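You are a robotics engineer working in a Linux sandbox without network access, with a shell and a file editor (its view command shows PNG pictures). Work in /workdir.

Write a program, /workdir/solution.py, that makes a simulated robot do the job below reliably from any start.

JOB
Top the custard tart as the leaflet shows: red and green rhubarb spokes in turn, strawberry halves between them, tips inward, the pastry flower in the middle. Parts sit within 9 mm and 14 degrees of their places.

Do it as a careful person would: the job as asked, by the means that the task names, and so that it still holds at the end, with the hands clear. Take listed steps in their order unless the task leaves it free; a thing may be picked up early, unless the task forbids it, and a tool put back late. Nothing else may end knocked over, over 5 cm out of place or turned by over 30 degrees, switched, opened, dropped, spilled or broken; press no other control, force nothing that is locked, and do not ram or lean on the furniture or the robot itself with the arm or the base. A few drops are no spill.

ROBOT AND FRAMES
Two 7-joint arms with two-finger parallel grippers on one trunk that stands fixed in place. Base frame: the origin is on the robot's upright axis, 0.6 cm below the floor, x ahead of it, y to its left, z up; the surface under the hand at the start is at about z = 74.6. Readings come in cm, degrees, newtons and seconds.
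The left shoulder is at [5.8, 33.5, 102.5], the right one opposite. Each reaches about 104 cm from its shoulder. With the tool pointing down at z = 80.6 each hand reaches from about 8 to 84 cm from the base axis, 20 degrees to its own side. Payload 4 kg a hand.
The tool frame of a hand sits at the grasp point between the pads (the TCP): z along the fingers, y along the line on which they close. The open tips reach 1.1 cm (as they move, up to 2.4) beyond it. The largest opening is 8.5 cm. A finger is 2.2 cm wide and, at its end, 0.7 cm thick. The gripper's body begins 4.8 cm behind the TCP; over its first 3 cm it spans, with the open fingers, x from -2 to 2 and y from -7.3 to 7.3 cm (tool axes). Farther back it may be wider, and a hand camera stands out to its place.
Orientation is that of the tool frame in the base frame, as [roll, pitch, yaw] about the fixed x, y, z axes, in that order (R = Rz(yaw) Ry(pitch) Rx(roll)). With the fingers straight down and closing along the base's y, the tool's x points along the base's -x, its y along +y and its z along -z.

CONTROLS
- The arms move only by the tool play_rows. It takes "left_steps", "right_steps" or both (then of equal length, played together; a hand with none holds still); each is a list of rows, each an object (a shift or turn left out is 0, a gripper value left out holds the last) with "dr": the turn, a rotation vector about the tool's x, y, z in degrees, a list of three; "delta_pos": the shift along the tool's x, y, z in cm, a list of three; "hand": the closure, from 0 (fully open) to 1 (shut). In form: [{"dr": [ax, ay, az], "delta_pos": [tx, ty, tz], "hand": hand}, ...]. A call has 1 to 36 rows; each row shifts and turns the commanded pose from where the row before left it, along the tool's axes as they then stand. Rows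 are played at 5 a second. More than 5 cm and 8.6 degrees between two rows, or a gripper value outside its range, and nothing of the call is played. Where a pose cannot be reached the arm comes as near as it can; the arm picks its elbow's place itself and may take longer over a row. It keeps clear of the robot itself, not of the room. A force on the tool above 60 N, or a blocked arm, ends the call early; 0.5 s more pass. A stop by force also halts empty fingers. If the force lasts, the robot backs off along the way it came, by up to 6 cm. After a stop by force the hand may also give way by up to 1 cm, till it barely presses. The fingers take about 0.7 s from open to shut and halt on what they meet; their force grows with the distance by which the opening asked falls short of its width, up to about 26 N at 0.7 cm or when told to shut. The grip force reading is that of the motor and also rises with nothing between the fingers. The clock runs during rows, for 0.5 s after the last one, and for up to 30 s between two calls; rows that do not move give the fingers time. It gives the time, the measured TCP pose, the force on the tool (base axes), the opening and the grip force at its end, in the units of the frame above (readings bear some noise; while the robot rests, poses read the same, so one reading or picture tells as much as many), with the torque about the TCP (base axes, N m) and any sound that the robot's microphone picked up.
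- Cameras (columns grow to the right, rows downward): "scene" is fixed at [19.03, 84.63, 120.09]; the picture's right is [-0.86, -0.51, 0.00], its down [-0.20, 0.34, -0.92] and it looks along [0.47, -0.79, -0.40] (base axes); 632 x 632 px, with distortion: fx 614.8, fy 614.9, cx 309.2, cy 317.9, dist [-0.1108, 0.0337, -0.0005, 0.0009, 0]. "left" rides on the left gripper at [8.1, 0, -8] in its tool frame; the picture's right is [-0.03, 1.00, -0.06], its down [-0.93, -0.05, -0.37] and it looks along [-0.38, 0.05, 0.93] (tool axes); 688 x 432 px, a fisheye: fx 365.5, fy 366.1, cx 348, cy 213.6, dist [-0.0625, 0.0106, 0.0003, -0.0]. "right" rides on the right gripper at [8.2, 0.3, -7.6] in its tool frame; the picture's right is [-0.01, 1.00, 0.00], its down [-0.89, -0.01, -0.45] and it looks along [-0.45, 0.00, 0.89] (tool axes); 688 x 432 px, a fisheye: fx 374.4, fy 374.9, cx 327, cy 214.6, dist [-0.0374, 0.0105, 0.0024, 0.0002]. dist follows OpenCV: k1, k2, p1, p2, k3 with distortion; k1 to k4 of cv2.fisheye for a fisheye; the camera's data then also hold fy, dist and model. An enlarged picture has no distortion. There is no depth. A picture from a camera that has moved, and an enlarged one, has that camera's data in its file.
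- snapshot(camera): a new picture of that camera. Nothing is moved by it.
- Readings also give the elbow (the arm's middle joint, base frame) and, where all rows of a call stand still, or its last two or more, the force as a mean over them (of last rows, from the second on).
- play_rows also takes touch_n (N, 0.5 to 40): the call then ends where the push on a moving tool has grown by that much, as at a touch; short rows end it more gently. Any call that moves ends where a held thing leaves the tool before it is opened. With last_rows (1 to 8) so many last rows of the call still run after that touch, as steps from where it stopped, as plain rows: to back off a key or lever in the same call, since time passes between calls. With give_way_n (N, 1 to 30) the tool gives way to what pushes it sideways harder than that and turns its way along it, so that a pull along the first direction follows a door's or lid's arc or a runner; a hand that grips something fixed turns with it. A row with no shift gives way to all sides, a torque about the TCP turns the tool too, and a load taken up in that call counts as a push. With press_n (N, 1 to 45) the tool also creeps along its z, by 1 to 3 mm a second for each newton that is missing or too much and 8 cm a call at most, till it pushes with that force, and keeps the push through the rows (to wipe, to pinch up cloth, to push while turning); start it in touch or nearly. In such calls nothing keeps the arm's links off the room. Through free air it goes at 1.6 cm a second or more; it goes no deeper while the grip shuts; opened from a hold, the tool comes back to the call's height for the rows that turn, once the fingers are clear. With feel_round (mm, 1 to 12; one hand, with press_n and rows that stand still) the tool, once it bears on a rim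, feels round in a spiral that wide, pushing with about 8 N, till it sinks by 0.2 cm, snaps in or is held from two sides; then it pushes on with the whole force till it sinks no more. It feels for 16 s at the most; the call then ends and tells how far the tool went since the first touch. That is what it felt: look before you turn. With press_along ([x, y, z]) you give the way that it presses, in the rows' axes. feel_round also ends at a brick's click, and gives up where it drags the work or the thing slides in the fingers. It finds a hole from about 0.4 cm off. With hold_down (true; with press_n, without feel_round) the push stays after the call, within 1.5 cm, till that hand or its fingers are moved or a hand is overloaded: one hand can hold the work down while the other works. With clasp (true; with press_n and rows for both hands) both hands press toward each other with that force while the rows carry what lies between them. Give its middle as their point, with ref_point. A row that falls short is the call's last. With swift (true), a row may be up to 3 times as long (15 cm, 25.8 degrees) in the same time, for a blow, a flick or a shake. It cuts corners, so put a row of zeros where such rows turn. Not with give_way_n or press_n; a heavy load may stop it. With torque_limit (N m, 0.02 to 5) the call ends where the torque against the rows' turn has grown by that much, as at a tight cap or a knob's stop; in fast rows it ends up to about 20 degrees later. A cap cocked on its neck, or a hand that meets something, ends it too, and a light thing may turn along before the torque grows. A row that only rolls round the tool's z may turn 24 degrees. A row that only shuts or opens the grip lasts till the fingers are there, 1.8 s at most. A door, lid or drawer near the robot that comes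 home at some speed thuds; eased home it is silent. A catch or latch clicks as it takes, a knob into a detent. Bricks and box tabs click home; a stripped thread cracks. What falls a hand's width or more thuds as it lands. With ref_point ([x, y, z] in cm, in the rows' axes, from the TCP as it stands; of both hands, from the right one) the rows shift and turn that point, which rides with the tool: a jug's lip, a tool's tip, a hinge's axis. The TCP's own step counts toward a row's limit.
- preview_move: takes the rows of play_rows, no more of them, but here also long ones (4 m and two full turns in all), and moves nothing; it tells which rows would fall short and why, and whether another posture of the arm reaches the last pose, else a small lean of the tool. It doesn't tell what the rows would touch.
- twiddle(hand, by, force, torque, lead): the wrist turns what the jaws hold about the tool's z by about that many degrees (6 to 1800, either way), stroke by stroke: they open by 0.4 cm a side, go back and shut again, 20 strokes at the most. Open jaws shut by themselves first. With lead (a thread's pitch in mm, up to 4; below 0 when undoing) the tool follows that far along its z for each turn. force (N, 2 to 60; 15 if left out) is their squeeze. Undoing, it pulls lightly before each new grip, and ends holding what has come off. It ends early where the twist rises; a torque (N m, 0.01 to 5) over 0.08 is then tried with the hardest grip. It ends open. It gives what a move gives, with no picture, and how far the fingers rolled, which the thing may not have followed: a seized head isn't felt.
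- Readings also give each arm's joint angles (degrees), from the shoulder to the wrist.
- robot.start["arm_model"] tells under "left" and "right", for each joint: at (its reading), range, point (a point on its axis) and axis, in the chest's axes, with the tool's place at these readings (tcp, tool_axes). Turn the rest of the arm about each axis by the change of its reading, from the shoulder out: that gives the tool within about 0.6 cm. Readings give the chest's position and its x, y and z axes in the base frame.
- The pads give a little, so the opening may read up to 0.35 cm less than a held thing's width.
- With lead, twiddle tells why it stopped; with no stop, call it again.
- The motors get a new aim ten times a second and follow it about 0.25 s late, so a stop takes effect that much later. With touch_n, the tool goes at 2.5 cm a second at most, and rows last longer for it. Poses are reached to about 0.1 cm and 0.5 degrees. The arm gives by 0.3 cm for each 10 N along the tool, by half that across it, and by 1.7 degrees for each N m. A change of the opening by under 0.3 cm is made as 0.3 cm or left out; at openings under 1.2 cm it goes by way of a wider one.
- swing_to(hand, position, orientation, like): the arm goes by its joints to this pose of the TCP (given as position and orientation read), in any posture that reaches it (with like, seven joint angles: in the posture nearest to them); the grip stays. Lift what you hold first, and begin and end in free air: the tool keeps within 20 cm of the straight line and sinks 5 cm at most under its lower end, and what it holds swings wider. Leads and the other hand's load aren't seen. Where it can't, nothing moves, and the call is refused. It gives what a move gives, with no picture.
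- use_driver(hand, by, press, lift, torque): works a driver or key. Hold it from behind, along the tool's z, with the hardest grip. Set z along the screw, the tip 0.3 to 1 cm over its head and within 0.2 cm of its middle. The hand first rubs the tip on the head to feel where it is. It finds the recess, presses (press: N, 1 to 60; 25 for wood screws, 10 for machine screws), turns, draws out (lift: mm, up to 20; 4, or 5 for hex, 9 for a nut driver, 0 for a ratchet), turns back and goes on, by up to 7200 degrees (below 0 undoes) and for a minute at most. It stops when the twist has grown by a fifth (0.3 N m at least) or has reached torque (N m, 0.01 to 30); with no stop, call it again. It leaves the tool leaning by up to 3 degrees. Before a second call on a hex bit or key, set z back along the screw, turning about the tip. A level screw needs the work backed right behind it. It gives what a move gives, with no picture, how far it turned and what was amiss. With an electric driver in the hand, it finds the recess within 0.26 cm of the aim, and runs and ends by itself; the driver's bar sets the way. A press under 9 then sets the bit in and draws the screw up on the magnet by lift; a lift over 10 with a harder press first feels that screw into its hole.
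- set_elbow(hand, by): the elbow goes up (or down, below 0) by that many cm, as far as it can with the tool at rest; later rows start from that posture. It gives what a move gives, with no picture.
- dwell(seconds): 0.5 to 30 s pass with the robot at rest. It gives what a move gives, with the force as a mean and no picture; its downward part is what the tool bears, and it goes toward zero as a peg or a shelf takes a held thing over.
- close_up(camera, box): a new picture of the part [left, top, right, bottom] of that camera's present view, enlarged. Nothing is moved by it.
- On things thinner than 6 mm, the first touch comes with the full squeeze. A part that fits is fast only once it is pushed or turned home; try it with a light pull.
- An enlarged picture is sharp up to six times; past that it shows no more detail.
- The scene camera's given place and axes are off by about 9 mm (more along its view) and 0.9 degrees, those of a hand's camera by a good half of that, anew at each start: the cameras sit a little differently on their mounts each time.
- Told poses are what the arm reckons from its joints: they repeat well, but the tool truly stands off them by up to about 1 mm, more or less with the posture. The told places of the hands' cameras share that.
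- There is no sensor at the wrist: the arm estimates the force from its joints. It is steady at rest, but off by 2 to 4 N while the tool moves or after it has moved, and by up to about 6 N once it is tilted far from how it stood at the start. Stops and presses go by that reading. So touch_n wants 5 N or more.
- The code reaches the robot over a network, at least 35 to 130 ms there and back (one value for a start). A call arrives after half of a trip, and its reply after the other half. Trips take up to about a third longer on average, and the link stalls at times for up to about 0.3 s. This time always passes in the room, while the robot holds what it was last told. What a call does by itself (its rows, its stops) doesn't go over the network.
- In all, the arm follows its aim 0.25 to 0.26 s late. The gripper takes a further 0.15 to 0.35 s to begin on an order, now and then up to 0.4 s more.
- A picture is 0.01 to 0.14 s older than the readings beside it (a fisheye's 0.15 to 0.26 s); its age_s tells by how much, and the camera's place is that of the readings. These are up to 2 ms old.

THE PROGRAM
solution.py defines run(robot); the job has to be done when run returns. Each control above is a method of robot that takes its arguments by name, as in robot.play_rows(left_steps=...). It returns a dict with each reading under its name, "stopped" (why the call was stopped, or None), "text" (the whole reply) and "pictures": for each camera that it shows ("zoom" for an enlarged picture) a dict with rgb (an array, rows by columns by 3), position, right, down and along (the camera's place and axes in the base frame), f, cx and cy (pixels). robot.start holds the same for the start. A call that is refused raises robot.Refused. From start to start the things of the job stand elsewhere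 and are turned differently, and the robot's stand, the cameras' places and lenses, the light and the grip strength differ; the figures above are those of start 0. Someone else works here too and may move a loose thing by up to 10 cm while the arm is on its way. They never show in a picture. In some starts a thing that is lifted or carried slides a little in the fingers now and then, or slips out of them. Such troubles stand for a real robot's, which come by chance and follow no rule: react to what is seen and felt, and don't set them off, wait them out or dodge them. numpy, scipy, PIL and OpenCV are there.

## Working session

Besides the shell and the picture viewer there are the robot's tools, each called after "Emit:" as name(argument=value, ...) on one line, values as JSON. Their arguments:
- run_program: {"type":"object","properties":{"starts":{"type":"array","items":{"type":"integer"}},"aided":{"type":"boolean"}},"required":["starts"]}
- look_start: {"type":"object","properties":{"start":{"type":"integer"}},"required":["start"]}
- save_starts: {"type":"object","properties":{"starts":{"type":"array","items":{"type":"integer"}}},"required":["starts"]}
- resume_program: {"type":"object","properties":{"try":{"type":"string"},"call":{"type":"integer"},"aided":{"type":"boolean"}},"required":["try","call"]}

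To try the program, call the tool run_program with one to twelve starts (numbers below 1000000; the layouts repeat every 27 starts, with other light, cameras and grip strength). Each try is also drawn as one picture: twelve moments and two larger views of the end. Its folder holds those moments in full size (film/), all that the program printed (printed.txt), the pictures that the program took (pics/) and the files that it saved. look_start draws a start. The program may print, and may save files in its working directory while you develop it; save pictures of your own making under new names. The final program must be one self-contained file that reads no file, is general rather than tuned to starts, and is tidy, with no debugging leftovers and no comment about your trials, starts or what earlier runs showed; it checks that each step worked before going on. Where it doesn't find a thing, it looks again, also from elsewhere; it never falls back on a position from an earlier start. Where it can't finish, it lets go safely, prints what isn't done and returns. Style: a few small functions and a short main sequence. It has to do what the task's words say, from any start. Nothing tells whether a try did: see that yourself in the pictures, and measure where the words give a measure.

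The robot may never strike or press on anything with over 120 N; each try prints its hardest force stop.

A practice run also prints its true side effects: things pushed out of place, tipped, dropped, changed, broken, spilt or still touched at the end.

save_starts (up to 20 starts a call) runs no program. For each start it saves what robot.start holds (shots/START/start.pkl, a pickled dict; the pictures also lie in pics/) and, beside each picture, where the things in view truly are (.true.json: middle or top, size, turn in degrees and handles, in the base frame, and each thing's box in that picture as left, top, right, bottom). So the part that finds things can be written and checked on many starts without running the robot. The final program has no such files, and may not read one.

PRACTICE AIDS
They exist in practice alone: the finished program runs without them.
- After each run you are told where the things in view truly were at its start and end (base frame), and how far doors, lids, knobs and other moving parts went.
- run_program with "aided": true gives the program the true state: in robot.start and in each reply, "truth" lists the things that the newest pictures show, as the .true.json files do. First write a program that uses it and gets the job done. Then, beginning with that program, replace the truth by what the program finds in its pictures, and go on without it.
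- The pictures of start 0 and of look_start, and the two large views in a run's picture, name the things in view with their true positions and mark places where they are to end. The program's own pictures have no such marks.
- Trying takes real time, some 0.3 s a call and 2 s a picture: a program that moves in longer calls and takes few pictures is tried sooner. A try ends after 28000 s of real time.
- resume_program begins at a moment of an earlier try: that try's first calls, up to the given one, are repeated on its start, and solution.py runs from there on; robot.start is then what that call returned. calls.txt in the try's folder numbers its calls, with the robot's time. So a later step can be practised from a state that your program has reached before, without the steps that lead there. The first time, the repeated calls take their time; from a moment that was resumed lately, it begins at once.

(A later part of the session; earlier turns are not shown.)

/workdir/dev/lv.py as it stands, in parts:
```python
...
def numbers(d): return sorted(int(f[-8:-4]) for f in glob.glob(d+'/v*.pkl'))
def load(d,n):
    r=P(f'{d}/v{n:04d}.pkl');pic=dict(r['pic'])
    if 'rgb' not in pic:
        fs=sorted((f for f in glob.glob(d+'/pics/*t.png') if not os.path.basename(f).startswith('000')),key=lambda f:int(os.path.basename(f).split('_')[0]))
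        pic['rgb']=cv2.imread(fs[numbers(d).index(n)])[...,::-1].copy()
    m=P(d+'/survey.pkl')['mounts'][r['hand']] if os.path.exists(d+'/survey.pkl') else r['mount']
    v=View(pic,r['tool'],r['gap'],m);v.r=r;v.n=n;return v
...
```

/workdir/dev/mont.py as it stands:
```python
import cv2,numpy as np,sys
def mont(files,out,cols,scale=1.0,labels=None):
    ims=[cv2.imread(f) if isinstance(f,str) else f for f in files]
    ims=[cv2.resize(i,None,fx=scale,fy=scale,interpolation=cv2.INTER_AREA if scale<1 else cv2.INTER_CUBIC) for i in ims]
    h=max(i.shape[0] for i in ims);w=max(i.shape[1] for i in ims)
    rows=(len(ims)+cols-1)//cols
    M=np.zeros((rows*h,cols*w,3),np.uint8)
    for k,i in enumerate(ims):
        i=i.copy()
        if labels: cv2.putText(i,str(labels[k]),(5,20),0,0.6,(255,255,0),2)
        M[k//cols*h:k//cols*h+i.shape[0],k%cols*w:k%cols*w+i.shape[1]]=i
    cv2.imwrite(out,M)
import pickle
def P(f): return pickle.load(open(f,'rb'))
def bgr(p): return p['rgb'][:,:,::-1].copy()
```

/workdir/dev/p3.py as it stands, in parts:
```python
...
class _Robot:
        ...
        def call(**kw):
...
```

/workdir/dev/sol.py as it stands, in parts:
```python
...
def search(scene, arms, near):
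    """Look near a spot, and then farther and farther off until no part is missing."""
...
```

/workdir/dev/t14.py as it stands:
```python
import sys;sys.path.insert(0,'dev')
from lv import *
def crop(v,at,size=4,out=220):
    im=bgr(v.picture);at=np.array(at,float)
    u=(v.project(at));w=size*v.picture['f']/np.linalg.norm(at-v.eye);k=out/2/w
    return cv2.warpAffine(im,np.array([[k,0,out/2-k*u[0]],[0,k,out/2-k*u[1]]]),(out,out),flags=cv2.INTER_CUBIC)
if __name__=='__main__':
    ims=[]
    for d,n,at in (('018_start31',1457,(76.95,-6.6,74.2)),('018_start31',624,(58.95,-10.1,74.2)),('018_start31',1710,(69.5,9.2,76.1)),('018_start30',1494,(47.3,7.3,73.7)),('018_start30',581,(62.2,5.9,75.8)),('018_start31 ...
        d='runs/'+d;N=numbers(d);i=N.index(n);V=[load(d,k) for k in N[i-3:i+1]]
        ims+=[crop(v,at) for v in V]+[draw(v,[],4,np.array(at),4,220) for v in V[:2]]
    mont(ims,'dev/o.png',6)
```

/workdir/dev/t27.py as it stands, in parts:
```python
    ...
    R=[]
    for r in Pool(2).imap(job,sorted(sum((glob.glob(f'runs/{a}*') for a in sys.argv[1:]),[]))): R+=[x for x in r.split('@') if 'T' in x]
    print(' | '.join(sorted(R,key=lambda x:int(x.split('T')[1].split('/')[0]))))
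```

```bash
cd /workdir; export OMP_NUM_THREADS=1; cp dev/sol.py dev/sol_040.py; cat > dev/sm.py <<'E'
import re,sys,glob,numpy as np
# one token per move: kind, R=relay, cost, grip force, flags
for f in sorted(sum((glob.glob(f'runs/{a}*/log.txt') for a in sys.argv[1:]),[])):
    o=[];st=0
    for l in open(f):
        w=l.split()
        if len(w)<3: continue
        if w[2] in('MOVE','RELAY'):
            st=0;t=re.search(r'part .*? t(\d+)',l)[1];o.append(('R' if w[2]=='RELAY' else '')+w[4][0]+(f"T{t}" if int(t)>4 else '')+(w[5][:-2] if float(w[5][1:])>6 else ''));n=w[1][:-1]
        if not o: continue
        if w[2]=='squeeze':
            st=1;F=max([float(x.split('/')[1]) for x in w[9:]]+[float(w[8])]);o[-1]+=f"({F:.0f})" if F>4.5 else '' if w[3]=='True' else '(none)'
        if st==1 and w[2]=='lower': st=2
        if 'left the tool' in l and st==1: o[-1]+='[slip-'+w[3][:2]+']'
        if 'REFUSED' in l: o[-1]+='[ref]'
        if 'out of reach' in l: o[-1]+='[reach]'
        if w[2]=='rim' and w[3]=='4' and st==1: o[-1]+='[rim]'
        m=re.search(r'(confirm|LOST) 1 (\w+) shift \[(.*?)\] y(\S+) mis (\S+)',l)
        if m:
            d=np.hypot(*map(float,m[3].split()))
            if d>.4 or abs(int(m[4]))>7 or m[1]=='LOST': o[-1]+=f"[{'pre' if st==0 else 'post'}{d:.1f}/{m[4]}{'LOST'+m[5][1:] if m[1]=='LOST' else ''}]"
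            if st==2: st=3
        if 'LOST 4' in l: o[-1]+='[lost4'+w[4][0]+']'
        if 'FAILED' in l: o[-1]+='!'+w[2]+n;st=3
        if 'NO MOVE' in l: o.append('NOMOVE')
        if w[2]=='END' or 'Traceback' in l: o.append(l.strip())
    print(f[5:].split('/')[0],*o)
E
python dev/sm.py 040; cat > dev/fin.py <<'E'
import sys;sys.path.insert(0,'dev')
from lv import *
from t14 import crop
ims=[]
for d in sorted(sum((glob.glob(f'runs/{a}*') for a in sys.argv[1:]),[])):
    v=load(d,numbers(d)[-2]);im=crop(v,v.r['scene']['tart'][:3,3],12.5,400);cv2.putText(im,d.split('start')[1],(5,20),0,.7,(255,255,255),2);ims.append(im)
mont(ims,'dev/o.png',3 if len(ims)<10 else 4)
E
python dev/fin.py 040
```

```text
040_start27 p[pre7.3/-25LOST.284]!PICK#62 p(9)[slip-pl] r r r r g g g g s!PICK#503 s(5) s s s s s s s!PICK#909 s [1687s #1007] END open 0 max [0.27 4.26] fail 3 real 1905
040_start31 p r r[pre1.4/-3LOST.219]!PICK#166 r r RrT11 r[post0.0/0LOST.139]!PUT#318 g g g RgT97c6 g s!PICK#644 s!PICK#705 s[rim] s s s s s[pre0.8/-1]!PICK#999[lost4s] s!PICK#1058 s!PICK#1084 sc6[rim] sc7!PICK#1162 sc6!PICK#1190 sc8!PICK#1216 sc8!PICK#1242 sc9[slip-sw]!PUT#1268 sc13 sc13 [2617s #1416] END open 0 max [0.54 4.19] fail 12 real 2678
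040_start34 p(10)[slip-pl] r r r r g g g[pre6.5/34LOST.239]!PICK#393 g g s!PICK#511 s!PICK#544 s(8) s(8)[slip-pl]!PICK#621 s(7)!PICK#682 s(8) s s(10) s!PICK#909 s!PICK#938 s s!PICK#1041 s!PICK#1076 s(8) sc6(8) Rsc12(9) s(8) [2349s #1338] END open 0 max [0.29 6.86] fail 9 real 2614
040_start38 p r r r r g g g g s s s s[pre0.6/3] s[pre0.4/1] s s Rsc10 s [1612s #919] END open 0 max [0.38 8.24] fail 0 real 1806
040_start44 p(8)[slip-pl] r r r r g g g g s s(6) s s s[pre0.8/-1]!PICK#647 s s Rsc7[lost4g] s RsT12c10[lost4g] RsT90c8 s [2003s #1123] END open 0 max [0.38 4.24] fail 1 real 2212
040_start52 p[post0.1/-9] r r r r g g g g s s s[pre0.6/-1] s[pre0.6/-2] s[pre0.6/0] s[pre0.4/-2]!PICK#698[lost4s] s(6) s(6)[ref][post0.2/-4LOST.074]!PUT#793 pc8(8)[post2.7/18LOST.235]!PUT#860 Rrc8 p r Rsc16!PICK#1079[lost4s] RsT90c13[pre0.5/-28LOST.094]!PICK#1132 r!PICK#1150 r!PICK#1252 rc7(none)!PICK#1336 rc6 Rsc14 sc7(6)[post0.3/8] [2695s #1585] END open 0 max [0.28 8.37] fail 8 real 2900
```

View /workdir/dev/o.png

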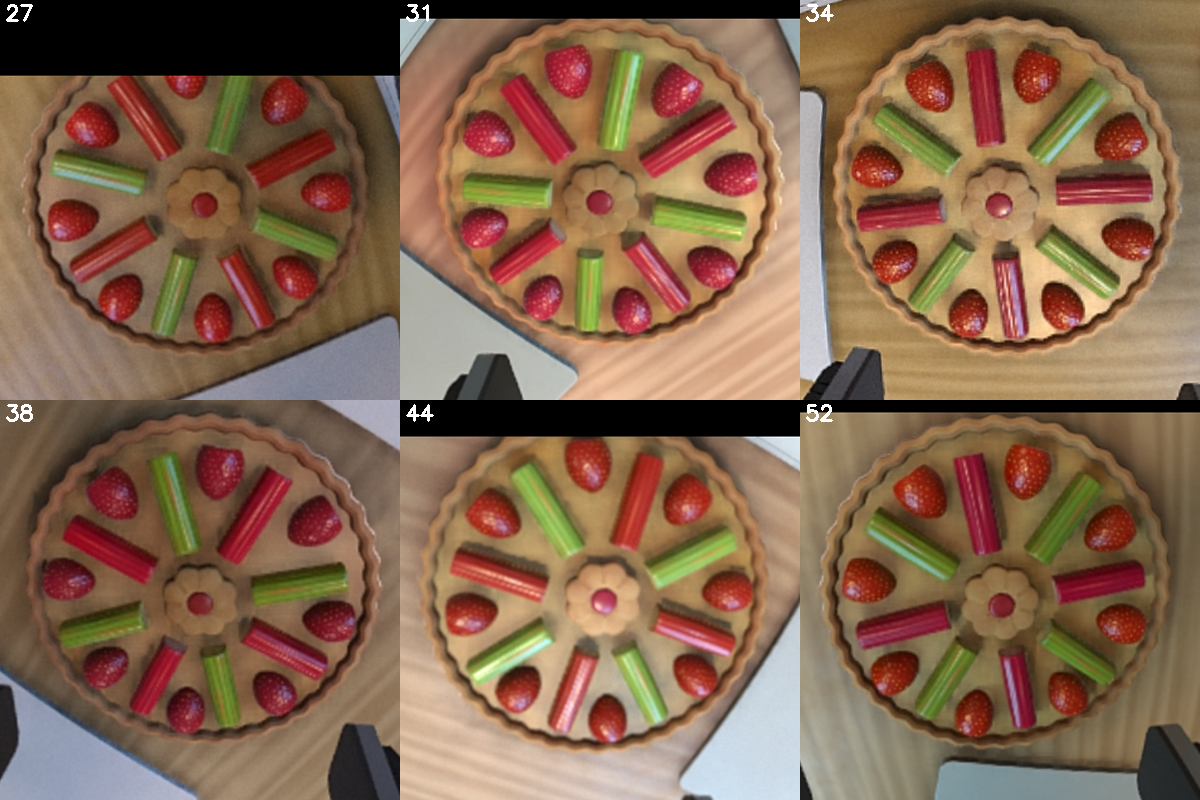

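```bash
cd /workdir; cat > dev/sh.sh <<'E'
# sh.sh run call... : the log of the moves that begin at these calls
d=$1; shift
for n in "$@"; do awk -v n="#$n]" '($2==n && /MOVE|RELAY/){on=1;print;next} on&&/MOVE|RELAY/{exit} on&&!/locate|changed by as much/{print}' runs/$d/log.txt | sed 's/^\[[0-9]*s //; s/  */ /g' | cut -c1-230; done
E
sh dev/sh.sh 040_start31 644 705 999 1058 1162 1190 1268; sh dev/sh.sh 040_start27 503
```

```text
#644] MOVE right str c1.8 w2.8 part [ 63.13 -27.82 74.16] y82 t0 pick [ 63.07 -28.2 76.78] y82 t7 drop [63.79 9.65 77.98] y-72 t7 7.0s
#650] confirm 1 str shift [ 0.03 -0.05] y1 mis 0.032 vs-true [-0.05 -0.08 -0.1 ] y2 T0
#652] lower None err [0.07 0.01 0.33] gap 3.65 F 0.3
#684] squeeze True 2.8 gap 2.87 F 1.2 2.96>2.96/0.3 2.90>2.96/0.6 2.88>2.87/1.2
#691] PICK FAILED
#705] confirm 4 str shift [ 0.23 -0.22] y2 mis 0.035 vs-true [-0.03 -0.01 -0.1 ] y2 T0
#705] NEW str [ 63.16 -27.81 74.16] y82 t0 0 0.033 vs-true [-0.04 -0.02 -0.1 ] y3 T0
#705] MOVE right str c1.8 w2.8 part [ 63.16 -27.81 74.16] y82 t0 pick [ 63.1 -28.19 76.78] y-98 t7 drop [63.79 9.65 77.98] y108 t7 6.7s
#709] confirm 1 str shift [ 0.01 -0.04] y-1 mis 0.016 vs-true [-0.03 -0.05 -0.1 ] y2 T0
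#711] lower None err [-0.02 -0.01 0.33] gap 3.65 F 1.2
#711] squeeze True 2.8 gap 3.65 F 1.2
#718] PICK FAILED
#732] NEW str [ 63.17 -27.82 74.16] y81 t0 0 0.034 vs-true [-0.03 -0.02 -0.1 ] y2 T0
#999] MOVE right str c4.9 w2.8 part [ 82.62 -20.6 74.16] y2 t0 pick [ 81.15 -20.65 76.9 ] y2 t21 drop [69.53 -7.56 78.1 ] y108 t21 2.5s
#1005] confirm 1 str shift [0.81 0.02] y-1 mis 0.028 vs-true [-2.48 5.02 0.7 ] y39 T0
#1009] lower None err [0.01 0. 0.33] gap 3.65 F 0.0
#1011] squeeze True 2.8 gap 3.6 F 1.5 3.59>3.60/1.5
#1018] PICK FAILED
#1032] confirm 4 str shift [ 0.45 -0.03] y3 mis 0.028 vs-true [-0.07 -0. -0.1 ] y2 T0
#1032] LOST 4 str shift [0. 0.] y0 mis 1.000 vs-true [-0.09 0.08 -0.1 ] y1 T0
#1032] NEW str [ 83.41 -21.13 74.16] y-2 t0 0 0.036 vs-true [-2.59 4.47 0.7 ] y35 T0
#1058] confirm 4 red shift [ 0.18 -0.27] y0 mis 0.066 vs-true [-0.11 -0.1 -0.14] y-1 T0
#1058] NEW str [73.87 -2.13 75.36] y151 t0 0 0.147 vs-true [-0.03 0.07 -0.1 ] y-3 T0
#1058] MOVE right str c5.0 w2.8 part [ 85.91 -25.61 73.36] y-34 t0 pick [ 84.94 -24.96 76.1 ] y-34 t21 drop [58.16 5.72 78.1 ] y-27 t21 2.6s
#1062] confirm 1 str shift [ 0.04 -0.07] y0 mis 0.050 vs-true [-0.05 -0.07 -0.1 ] y4 T0
#1067] lower 76.77 err [0.01 0.05 1.12] gap 3.6 F 0.1
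#1070] PICK FAILED
#1084] NEW str [ 85.92 -25.62 73.36] y-34 t0 0 0.033 vs-true [-0.08 -0.02 -0.1 ] y3 T0
#1162] MOVE right str c7.1 w2.8 part [ 85.93 -25.63 73.36] y-35 t0 pick [ 84.98 -24.96 76.1 ] y145 t21 drop [58.16 5.72 78.1 ] y153 t21 1.6s
#1168] confirm 1 str shift [ 0.12 -0.04] y1 mis 0.030 vs-true [ 0.04 -0.07 -0.1 ] y3 T0
#1173] lower 76.78 err [0.04 0.08 1.22] gap 3.6 F 0.0
#1176] PICK FAILED
#1190] NEW str [ 85.95 -25.62 73.36] y-35 t0 0 0.030 vs-true [-0.05 -0.01 -0.1 ] y2 T0
#1190] MOVE right str c6.9 w2.8 part [ 85.95 -25.62 73.36] y-35 t0 pick [ 85. -24.96 76.1 ] y-35 t21 drop [58.16 5.72 78.1 ] y-27 t21 1.5s
#1194] confirm 1 str shift [ 0.05 -0.04] y1 mis 0.050 vs-true [-0. -0.05 -0.1 ] y3 T0
#1199] lower 76.77 err [ 0.01 -0.06 1.25] gap 3.6 F 0.1
#1202] PICK FAILED
#1216] NEW str [ 85.96 -25.63 73.36] y-35 t0 0 0.030 vs-true [-0.15 -0.03 -0.1 ] y2 T0
#1268] MOVE right str c9.3 w3.007911332891993 part [ 56.93 -19.13 73.36] y-155 t0 pick [ 57.64 -18.97 76.08] y175 t28 drop [58.03 -1.09 78.08] y-12 t28 1.6s
#1272] confirm 1 str shift [-0.09 0.03] y-1 mis 0.024 vs-true [-0.15 0.01 -0.1 ] y1 T0
#1276] lower None err [-0.03 0. 0.38] gap 3.8 F 0.0
#1290] squeeze True 3.007911332891993 gap 2.93 F 2.4 3.01>2.93/2.4
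#1294] NOTE swing_to stopped (right hand): the held thing left the tool
#1297] PUT FAILED
#1311] confirm 4 gre shift [-0.04 -0.28] y3 mis 0.065 vs-true [-0.13 -0.11 -0.14] y0 T0
#1311] confirm 4 gre shift [-0.57 -0.33] y4 mis 0.085 vs-true [-0.15 -0.08 -0.14] y0 T0
#1311] NEW str [ 61.59 -10.92 73.36] y-8 t0 0 0.035 vs-true [-0.12 -0.02 -0.1 ] y2 T0
#503] MOVE right str c2.9 w2.8 part [ 61.09 -29.56 75.37] y-18 t0 pick [ 60.72 -29.44 77.99] y-18 t7 drop [62.13 11.67 79.19] y-65 t7 7.0s
#509] confirm 1 str shift [-0.08 -0. ] y-1 mis 0.025 vs-true [-0.09 -0.07 -0.09] y1 T0
#511] lower None err [ 0.05 -0.03 0.22] gap 3.63 F 0.1
#539] squeeze True 2.8 gap 2.77 F 1.2 3.57>3.55/0.8 3.49>3.47/1.1 3.41>3.39/1.1 3.69>3.71/1.0 3.33>3.35/0.7 2.77>2.77/1.2
#546] PICK FAILED
#560] NEW str [ 61.11 -29.63 75.37] y-17 t0 0 0.029 vs-true [-0.09 -0.02 -0.09] y2 T0
```

```bash
cd /workdir; sh dev/sh.sh 040_start34 62 511 621 682 909 1041; grep -h squeeze runs/040_start34/log.txt | tail -12 | cut -c14-200
```

```text
#62] MOVE right pas c0.1 w4.6 part [ 79.22 -34.46 75.41] y-16 t0 pick [ 79.15 -34.41 77.81] y142 t7 drop [69.15 -5.56 79.01] y159 t7 1.2s
#66] confirm 1 pas shift [0.02 0. ] y-0 mis 0.011 
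#68] lower None err [0.02 0.03 0.06] gap 5.4 F 0.1
#98] squeeze True 4.6 gap 3.96 F 9.7 4.57>4.56/0.6 4.50>4.52/0.7 4.46>3.96/9.7
#99] NOTE play_rows stopped in row 1 (right hand): the held thing left the tool
#109] rim 1 [69.31 -5.62] [ 0.08 -0.03] q0.67
#116] lower None err [-0.05 -0.06 0.06] gap 4.48 F 0.3
#121] confirm 1 pas shift [ 0.03 -0.03] y4 mis 0.014 
#511] MOVE right str c2.3 w2.8 part [ 74.2 -23.15 75.41] y51 t0 pick [ 73.96 -23.44 78.03] y51 t7 drop [61.42 -9.03 79.23] y24 t7 6.4s
#517] confirm 1 str shift [-0. -0.04] y0 mis 0.029 vs-true [ 0.09 0. -0.05] y2 T0
#521] lower None err [ 0.11 -0.01 0.22] gap 3.6 F 0.1
#523] squeeze True 2.8 gap 3.56 F 1.4 3.54>3.56/1.4
#530] PICK FAILED
#544] NEW str [ 74.2 -23.13 75.41] y51 t0 0 0.024 vs-true [ 0.09 0.06 -0.05] y2 T0
#621] MOVE right str c3.2 w2.8 part [ 67.55 -23.05 75.41] y-50 t0 pick [ 67.46 -22.94 78.15] y-50 t21 drop [ 66.23 -13.31 79.35] y69 t21 5.5s
#625] confirm 1 str shift [ 0.12 -0.12] y-0 mis 0.030 vs-true [-0.13 0.04 -0.05] y2 T0
#627] lower None err [-0.01 0.04 0.25] gap 3.6 F 0.0
#657] squeeze True 2.8 gap 2.52 F 8.5 3.38>3.40/0.6 2.70>2.52/8.5
#658] NOTE play_rows stopped in row 2 (right hand): the held thing left the tool
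#668] PICK FAILED
#682] confirm 4 str shift [ 0.26 -0.13] y-1 mis 0.030 vs-true [ 3.12 4.84 -0.05] y31 T0
#682] NEW str [ 67.69 -23.35 75.41] y-51 t0 0 0.028 vs-true [-0.02 0.05 -0.05] y1 T0
#682] MOVE right str c2.9 w2.8 part [ 70.9 -33.31 75.41] y-140 t0 pick [ 71.19 -33.06 78.03] y-140 t7 drop [ 66.14 -13.54 79.23] y69 t7 6.6s
#686] confirm 1 str shift [0.03 0.03] y1 mis 0.028 vs-true [ 0.03 0.13 -0.05] y2 T0
#688] lower None err [ 0.04 -0.01 0.25] gap 3.64 F 0.2
#720] NOTE play_rows stopped in row 1 (right hand): the held thing left the tool
#720] squeeze True 2.8 gap 2.56 F 7.4 3.58>3.68/0.7 3.06>3.08/0.7 3.02>3.08/0.4 2.94>3.04/0.6 2.82>2.56/7.4
#727] PICK FAILED
#741] NEW str [ 70.79 -33.22 75.41] y-139 t0 0 0.027 vs-true [ 0.1 0.09 -0.05] y1 T0
#909] MOVE right str c3.3 w2.8 part [ 70.79 -33.22 75.41] y-139 t0 pick [ 70.89 -33.13 78.15] y41 t21 drop [65.9 1.99 79.35] y114 t21 3.7s
#913] confirm 1 str shift [0.25 0.18] y-1 mis 0.013 vs-true [ 0.05 -0.04 -0.05] y2 T0
#915] lower None err [-0. 0.06 0.22] gap 3.64 F 0.0
#917] squeeze True 2.8 gap 3.64 F 1.3 3.58>3.64/1.3
#924] PICK FAILED
#938] confirm 4 str shift [0.33 0.22] y-2 mis 0.033 vs-true [ 3.36 4.71 -0.05] y31 T0
#938] confirm 4 str shift [0.06 0.31] y-2 mis 0.023 vs-true [ 0.01 0.01 -0.05] y2 T0
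#938] NEW str [ 71.02 -32.91 75.41] y-140 t0 0 0.031 vs-true [ 0.03 0.1 -0.05] y2 T0
#1041] MOVE right str c3.3 w2.8 part [ 74.38 -28.29 75.41] y-110 t0 pick [ 74.43 -28.16 78.15] y70 t21 drop [65.9 1.99 79.35] y114 t21 3.0s
#1045] confirm 1 str shift [ 0.03 -0.02] y-0 mis 0.019 vs-true [ 3.41 4.6 -0.05] y32 T0
#1047] lower None err [ 0.08 -0.04 0.25] gap 3.6 F 0.8
#1055] squeeze True 2.8 gap 3.44 F 1.3 3.54>3.64/0.9 3.38>3.44/1.3
#1062] PICK FAILED
#1076] NEW str [ 74.48 -28.25 75.41] y-109 t0 0 0.029 vs-true [ 3.28 4.75 -0.05] y33 T0
 squeeze True 2.8 gap 2.56 F 8.1 3.15>3.16/0.8 3.10>3.08/0.6 2.74>2.56/8.1
 squeeze True 2.8 gap 2.72 F 1.5 3.17>3.23/0.7 3.02>3.08/0.3 2.96>2.95/0.3 2.78>2.76/0.6 2.68>2.76/0.9 2.67>2.72/1.5
 squeeze True 2.8 gap 2.52 F 9.7 3.15>3.21/0.3 3.06>3.12/0.7 2.87>2.84/0.3 2.66>2.52/9.7
 squeeze True 2.8 gap 3.64 F 1.3 3.58>3.64/1.3
 squeeze True 2.8 gap 2.56 F 3.1 3.15>3.21/0.5 3.13>3.08/0.5 3.02>2.56/3.1
  squeeze True 2.8 gap 2.67 F 1.8 3.54>3.51/0.4 3.15>3.21/0.4 3.06>3.12/0.3 3.04>3.12/0.6 2.82>2.80/0.3 2.74>2.80/0.4 3.10>3.12/0.4 2.72>2.76/0.6 2.70>2.76/1.0 2.68>2.72/0.6 2.65>2.67/1.8
  squeeze True 2.8 gap 3.44 F 1.3 3.54>3.64/0.9 3.38>3.44/1.3
  squeeze True 2.8 gap 3.64 F 1.8 3.62>3.68/0.8 3.60>3.64/1.8
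  squeeze True 2.8 gap 2.52 F 8.5 3.35>3.32/0.3 2.70>2.52/8.5
  squeeze True 2.8 gap 2.56 F 8.4 3.50>3.60/1.1 2.89>2.88/0.7 2.78>2.88/0.8 2.78>2.84/0.6 2.76>2.56/8.4
  squeeze True 3.2 gap 2.95 F 8.7 4.26>4.28/0.8 3.90>3.92/0.3 3.86>3.88/0.4 3.38>3.44/0.7 3.26>3.23/0.6 3.17>2.95/8.7
  squeeze True 2.8 gap 2.56 F 7.5 2.78>2.56/7.5
```

```bash
cd /workdir; sh dev/sh.sh 040_start52 793 860 1079 1132 1150 1252 1336; grep -A3 "REFUSED" runs/040_start52/log.txt | head -1 | cut -c200-700
```

```text
#793] MOVE right str c4.6 w2.8 part [ 54.14 -19.89 74.76] y32 t0 pick [ 53.89 -20.05 77.5 ] y32 t28 drop [67.52 8.33 79.5 ] y-108 t28 1.5s
#797] confirm 1 str shift [-0.07 -0.11] y0 mis 0.045 vs-true [-0.13 -0.1 -0. ] y2 T0
#799] lower None err [ 0.08 -0.01 0.3 ] gap 3.63 F 0.0
#829] squeeze True 2.8 gap 2.6 F 6.4 3.43>3.44/0.4 3.07>3.04/0.7 2.98>3.04/0.5 2.94>2.96/0.5 3.26>3.28/0.9 3.26>3.23/0.4 2.88>2.69/1.1 2.63>2.60/6.4
#833] REFUSED swing_to {'hand': 'right', 'position': [67.52267967033518, 8.332786438781008, 85.56], 'orientation': [179.99999999999997, 28.000000000000014, -108.0994029462345], 'like': [25.765548864579475, 55.794064258081, 0.0, 59
#838] rim 1 [64.91 0.27] [ 0.01 -0.03] q0.23
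#840] lower None err [-0. 0.03 -0.01] gap 2.6 F 5.8
#845] LOST 1 str shift [-0.18 0.16] y-4 mis 0.074 vs-true [-0.05 0.31 -0. ] y-3 T0
#845] PUT FAILED
#860] confirm 4 gre shift [-0.11 0.25] y-3 mis 0.075 vs-true [-0.04 0.06 -0.04] y0 T0
#860] confirm 4 str shift [-0.1 0.25] y6 mis 0.038 vs-true [-0.09 -0.04 -0. ] y0 T0
#860] NEW str [67.21 7.97 76.76] y-106 t0 0 0.042 vs-true [-0.08 0.07 -0. ] y3 T0
#860] MOVE right pas c8.0 w4.6 part [64.92 0.24 76.76] y-7 t0 pick [64.92 0.24 79.05] y15 t0 drop [64.9 0.3 79.05] y162 t0 2.3s
#865] confirm 1 pas shift [ 0.02 -0.02] y-2 mis 0.018 
#870] lower 79.46 err [ 0.06 -0.07 0.46] gap 5.44 F 0.3
#906] squeeze True 4.6 gap 4.43 F 8.0 5.47>5.48/0.4 5.09>5.08/0.4 5.38>5.40/0.5 5.00>5.00/0.6 4.94>5.00/0.3 5.21>5.21/0.4 5.21>5.25/1.0 4.83>4.83/0.3 4.58>4.56/0.4 4.41>4.24/0.3 4.18>4.43/8.0
#911] rim 1 [65.02 0.28] [ 0.12 -0.02] q0.41
#913] lower None err [-0.04 -0.05 0.05] gap 4.12 F 3.3
#918] LOST 1 pas shift [ 1.88 -1.87] y18 mis 0.235 
#918] PUT FAILED
#932] rim 4 [64.92 0.29] [-0.28 -0.11] q0.42
#932] confirm 4 red shift [0.04 0.32] y1 mis 0.042 vs-true [-0.04 0.02 -0.04] y-0 T0
#932] confirm 4 red shift [ 0.15 -0.72] y1 mis 0.046 vs-true [-0.04 -0.05 -0.04] y-0 T0
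#932] NEW pas [64.83 0.29 76.76] y-14 t0 0 0.020 
#1079] RELAY right str c16.0 w3.371236262053384 part [ 84.22 -20.36 74.76] y75 t0 pick [ 84.03 -20.63 77.45] y15 t28 drop [44.87 0.61 77.48] y-120 t28 0.7s
#1085] confirm 1 str shift [-0.06 -0.11] y4 mis 0.035 vs-true [-0.04 -0.07 -0. ] y-0 T0
#1089] lower None err [ 0.01 -0.05 0.25] gap 4.24 F 0.1
#1111] squeeze True 3.371236262053384 gap 3.23 F 3.0 4.54>4.51/0.7 4.15>3.93/0.3 3.38>3.23/3.0
#1118] PICK FAILED
#1132] LOST 4 str shift [0. 0.01] y5 mis 1.000 vs-true [ 0.01 -0.02 -0. ] y7 T0
#1132] NEW str [ 84.06 -20.44 74.76] y85 t0 0 0.046 vs-true [-0.04 -0.05 -0. ] y4 T0
#1132] NEW str [72.75 -2.58 78.36] y81 t90 90 0.078 vs-true [ 0.03 -1.11 0.86] y-78 T0
#1132] RELAY right str c13.7 w2.8 part [72.75 -2.58 78.36] y81 t90 pick [72.59 -3.57 80.35] y-99 t28 drop [45.65 -1.44 77.28] y120 t56 1.4s
#1136] LOST 1 str shift [-0.17 0.46] y-28 mis 0.094 vs-true [-0.14 -0.65 0.86] y-107 T0
#1136] PICK FAILED
#1150] confirm 4 red shift [-0.29 0.39] y4 mis 0.059 vs-true [-0.03 0. -0.04] y1 T0
#1150] NEW str [72.62 -2.24 76.76] y161 t0 0 0.034 vs-true [ 0.03 -0.04 -0. ] y2 T0
#1150] MOVE left red c5.5 w5.8 part [64.07 7.3 76.76] y-79 t0 pick [64.1 7.1 79.62] y11 t6 drop [64.45 6.47 79.62] y4 t6 0.9s
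#1155] confirm 1 red shift [-0.05 0.06] y-0 mis 0.020 vs-true [-0.08 0.06 -0.04] y1 T0
#1157] lower None err [-0.04 -0.06 -0.01] gap 6.64 F 0.1
#1231] squeeze True 5.8 gap 4.96 F 1.2 5.69>5.67/0.4 5.59>5.61/0.6 5.91>5.88/0.5 5.55>5.61/0.3 5.54>5.52/0.8 5.46>5.31/1.0 5.25>5.25/0.7 5.55>5.56/0.4 5.19>5.27/0.6 5.57>5.56/0.3 5.19>5.21/0.9 5.15>5.25/0.7 5.17>5.25/1.1 5.09>5.12
#1238] PICK FAILED
#1252] rim 4 [64.89 0.31] [-0.31 -0.09] q0.39
#1252] NEW red [63.52 7.74 76.76] y101 t0 0 0.088 vs-true [-0.08 0.04 -0.04] y0 T0
#1252] MOVE left red c5.5 w5.8 part [63.52 7.74 76.76] y101 t0 pick [63.56 7.54 79.62] y-169 t6 drop [64.41 6.49 79.62] y-176 t6 0.8s
#1256] confirm 1 red shift [0.08 0.01] y-0 mis 0.022 vs-true [-0.01 0.05 -0.04] y0 T0
#1258] lower None err [ 0.02 -0.09 0.05] gap 6.64 F 0.0
#1314] squeeze True 5.8 gap 5.12 F 1.9 5.75>5.75/0.6 5.65>5.65/0.8 5.59>5.67/0.6 5.59>5.56/0.8 5.50>5.52/0.5 5.46>5.35/0.5 5.65>5.65/0.4 5.29>5.12/1.9
#1322] PICK FAILED
#1336] rim 4 [64.88 0.36] [-0.32 -0.04] q0.40
#1336] NEW red [64.03 7.9 76.76] y102 t0 0 0.049 vs-true [-0.07 -0. -0.04] y0 T0
#1336] MOVE left red c7.2 w1.8 part [64.03 7.9 76.76] y102 t0 pick [64.34 6.48 80.35] y-78 t14 drop [64.49 5.3 80.35] y-86 t14 0.8s
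#1340] confirm 1 red shift [ 0.03 -0.05] y0 mis 0.031 vs-true [-0.04 -0.06 -0.04] y0 T0
#1342] lower None err [-0.08 0.04 0.05] gap 2.6 F 0.1
#1418] squeeze False 1.8 gap 0.8 F 0.3 1.22>1.20/0.4 1.14>1.11/0.4 1.35>1.32/0.3 1.26>1.24/0.5 1.18>1.15/0.7 1.09>1.15/0.5 1.35>1.36/0.4 0.99>1.05/0.3 0.98>1.01/0.6 1.31>1.32/1.1 1.31>1.32/0.5 0.92>0.80/0.3
#1421] PICK FAILED
#1435] rim 4 [64.87 0.37] [-0.13 -0.03] q0.42
#1435] NEW red [63.98 7.59 76.76] y103 t0 0 0.057 vs-true [-0.12 -0.01 -0.04] y0 T0
548864579475, 55.794064258081, 0.0, 59.12900296365949, -27.02335965473041, 48.15603578558491, -118.63726709344043]} it found no way there; nothing moved
```

```bash
cd /workdir; grep -h "squeeze.* 4.6 " runs/040*/log.txt runs/018*/log.txt| cut -c14-200; sh dev/sh.sh 040_start44 $(grep RELAY runs/040_start44/log.txt | sed 's/.*#\([0-9]*\)\].*RELAY.*/\1/')
```

```text
squeeze True 4.6 gap 3.78 F 8.6 4.58>4.64/0.5 4.56>4.56/0.7 4.50>3.78/8.6
squeeze True 4.6 gap 4.44 F 2.0 4.64>4.64/0.3 4.58>4.64/0.5 4.49>4.47/0.8 4.41>4.44/2.0
queeze True 4.6 gap 3.96 F 9.7 4.57>4.56/0.6 4.50>4.52/0.7 4.46>3.96/9.7
squeeze True 4.6 gap 4.2 F 1.5 4.66>4.65/0.6 4.59>4.65/0.5 4.58>4.55/0.7 4.49>4.48/0.7 4.42>4.41/1.1 4.35>4.41/0.6 4.33>4.30/0.9 4.60>4.58/0.7 4.24>4.30/0.3 4.22>4.27/1.1 4.21>4.20/1.5
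squeeze True 4.6 gap 3.79 F 8.4 4.64>4.63/1.0 4.55>4.56/0.6 4.50>3.79/8.4
squeeze True 4.6 gap 4.33 F 1.3 4.45>4.47/0.8 4.41>4.33/1.3
 squeeze True 4.6 gap 4.43 F 8.0 5.47>5.48/0.4 5.09>5.08/0.4 5.38>5.40/0.5 5.00>5.00/0.6 4.94>5.00/0.3 5.21>5.21/0.4 5.21>5.25/1.0 4.83>4.83/0.3 4.58>4.56/0.4 4.41>4.24/0.3 4.18>4.43/8.0
  squeeze True 4.6 gap 4.41 F 1.8 4.58>4.64/0.4 4.56>4.56/0.3 4.50>4.51/0.9 4.45>4.41/1.8
queeze True 4.6 gap 4.37 F 1.5 4.60>4.64/0.9 4.27>4.37/1.5
queeze True 4.6 gap 4.23 F 2.1 4.65>4.65/0.3 4.55>4.55/0.8 4.22>4.23/2.1
queeze True 4.6 gap 4.23 F 2.0 4.55>4.55/0.9 4.22>4.23/2.0
queeze True 4.6 gap 4.41 F 1.7 4.65>4.65/0.4 4.32>4.41/1.7
queeze True 4.6 gap 4.33 F 2.1 4.65>4.64/0.5 4.32>4.33/2.1
queeze True 4.6 gap 4.08 F 2.9 4.60>4.62/0.3 4.55>4.59/0.5 4.22>4.28/1.1 4.45>4.45/0.3 4.40>4.49/0.7 4.07>4.08/2.9
#789] RELAY right str c7.3 w2.8 part [ 75.39 -13.53 75.05] y76 t0 pick [ 75.24 -14.13 77.67] y-104 t7 drop [49.47 2.45 76.9 ] y-90 t7 1.8s
#793] confirm 1 str shift [ 0.04 -0.1 ] y1 mis 0.019 vs-true [-0.07 0.06 -0.01] y3 T0
#797] lower None err [ 0.05 -0.06 0.28] gap 3.64 F 0.6
#817] squeeze True 2.8 gap 2.59 F 4.5 3.49>3.52/0.3 2.94>2.71/0.3 2.65>2.59/4.5
#822] lower None err [ 0.05 -0.12 -0.01] gap 2.59 F 4.5
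#839] confirm 4 gre shift [-0.19 -0.25] y3 mis 0.124 vs-true [-0.09 0.01 -0.05] y-1 T0
#839] LOST 4 gre shift [-0.1 0.06] y-0 mis 0.206 vs-true [-0.09 0.01 -0.05] y-0 T0
#839] NEW str [49.54 3.06 74.25] y88 t0 0 0.026 vs-true [-0.06 0.05 -0.01] y1 T0
#852] NEW gre [65.19 -1.64 76.25] y50 t0 0 0.130 vs-true [-0.11 0.06 -0.05] y0 T0
#909] RELAY right str c10.8 w2.8 part [ 68.76 -29.72 76.43] y-130 t12 pick [ 68.72 -29.76 77.75] y-130 t35 drop [50.02 1.87 76.77] y120 t56 1.0s
#915] confirm 1 str shift [0.12 0.01] y1 mis 0.118 vs-true [0.18 0.11 0.01] y1 T168
#917] lower None err [ 0.01 -0.03 -0.02] gap 3.64 F 0.1
#953] squeeze True 2.8 gap 2.64 F 1.2 3.74>3.76/0.3 2.62>2.68/0.5 2.60>2.64/1.2
#960] lower None err [0.05 0.04 0. ] gap 2.64 F 1.6
#977] LOST 4 gre shift [0.05 0.01] y-0 mis 0.195 vs-true [-0.06 0.07 -0.05] y-0 T0
#977] NEW str [49.6 2.57 75.85] y-83 t90 90 0.067 vs-true [-0.1 0.1 -0.06] y-131 T91
#1003] rim 4 [69.44 3.06] [-0.16 -0.14] q0.44
#1003] confirm 4 gre shift [-0.36 0.11] y3 mis 0.100 vs-true [-0.1 0.04 -0.05] y1 T0
#1003] NEW gre [65.23 -1.61 76.25] y50 t0 0 0.049 vs-true [-0.07 0.09 -0.05] y-0 T0
#1003] RELAY left str c8.9 w2.8 part [49.67 2.57 75.85] y-89 t90 pick [49.64 3.3 76.95] y92 t14 drop [49.57 11.83 76.77] y-90 t56 0.7s
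#1008] confirm 1 str shift [0.09 0. ] y-6 mis 0.027 vs-true [ 0.13 0.11 -0.06] y-143 T91
#1010] lower None err [ 0.03 -0.01 0.03] gap 3.6 F 0.2
#1044] squeeze True 2.8 gap 2.71 F 1.6 2.73>2.76/0.8 2.70>2.76/0.6 2.68>2.71/1.6
#1051] lower None err [-0. 0.12 -0.02] gap 2.71 F 1.3
#1068] NEW str [49.05 11.33 74.25] y109 t0 0 0.024 vs-true [ 0.06 0.02 -0.01] y1 T0
```

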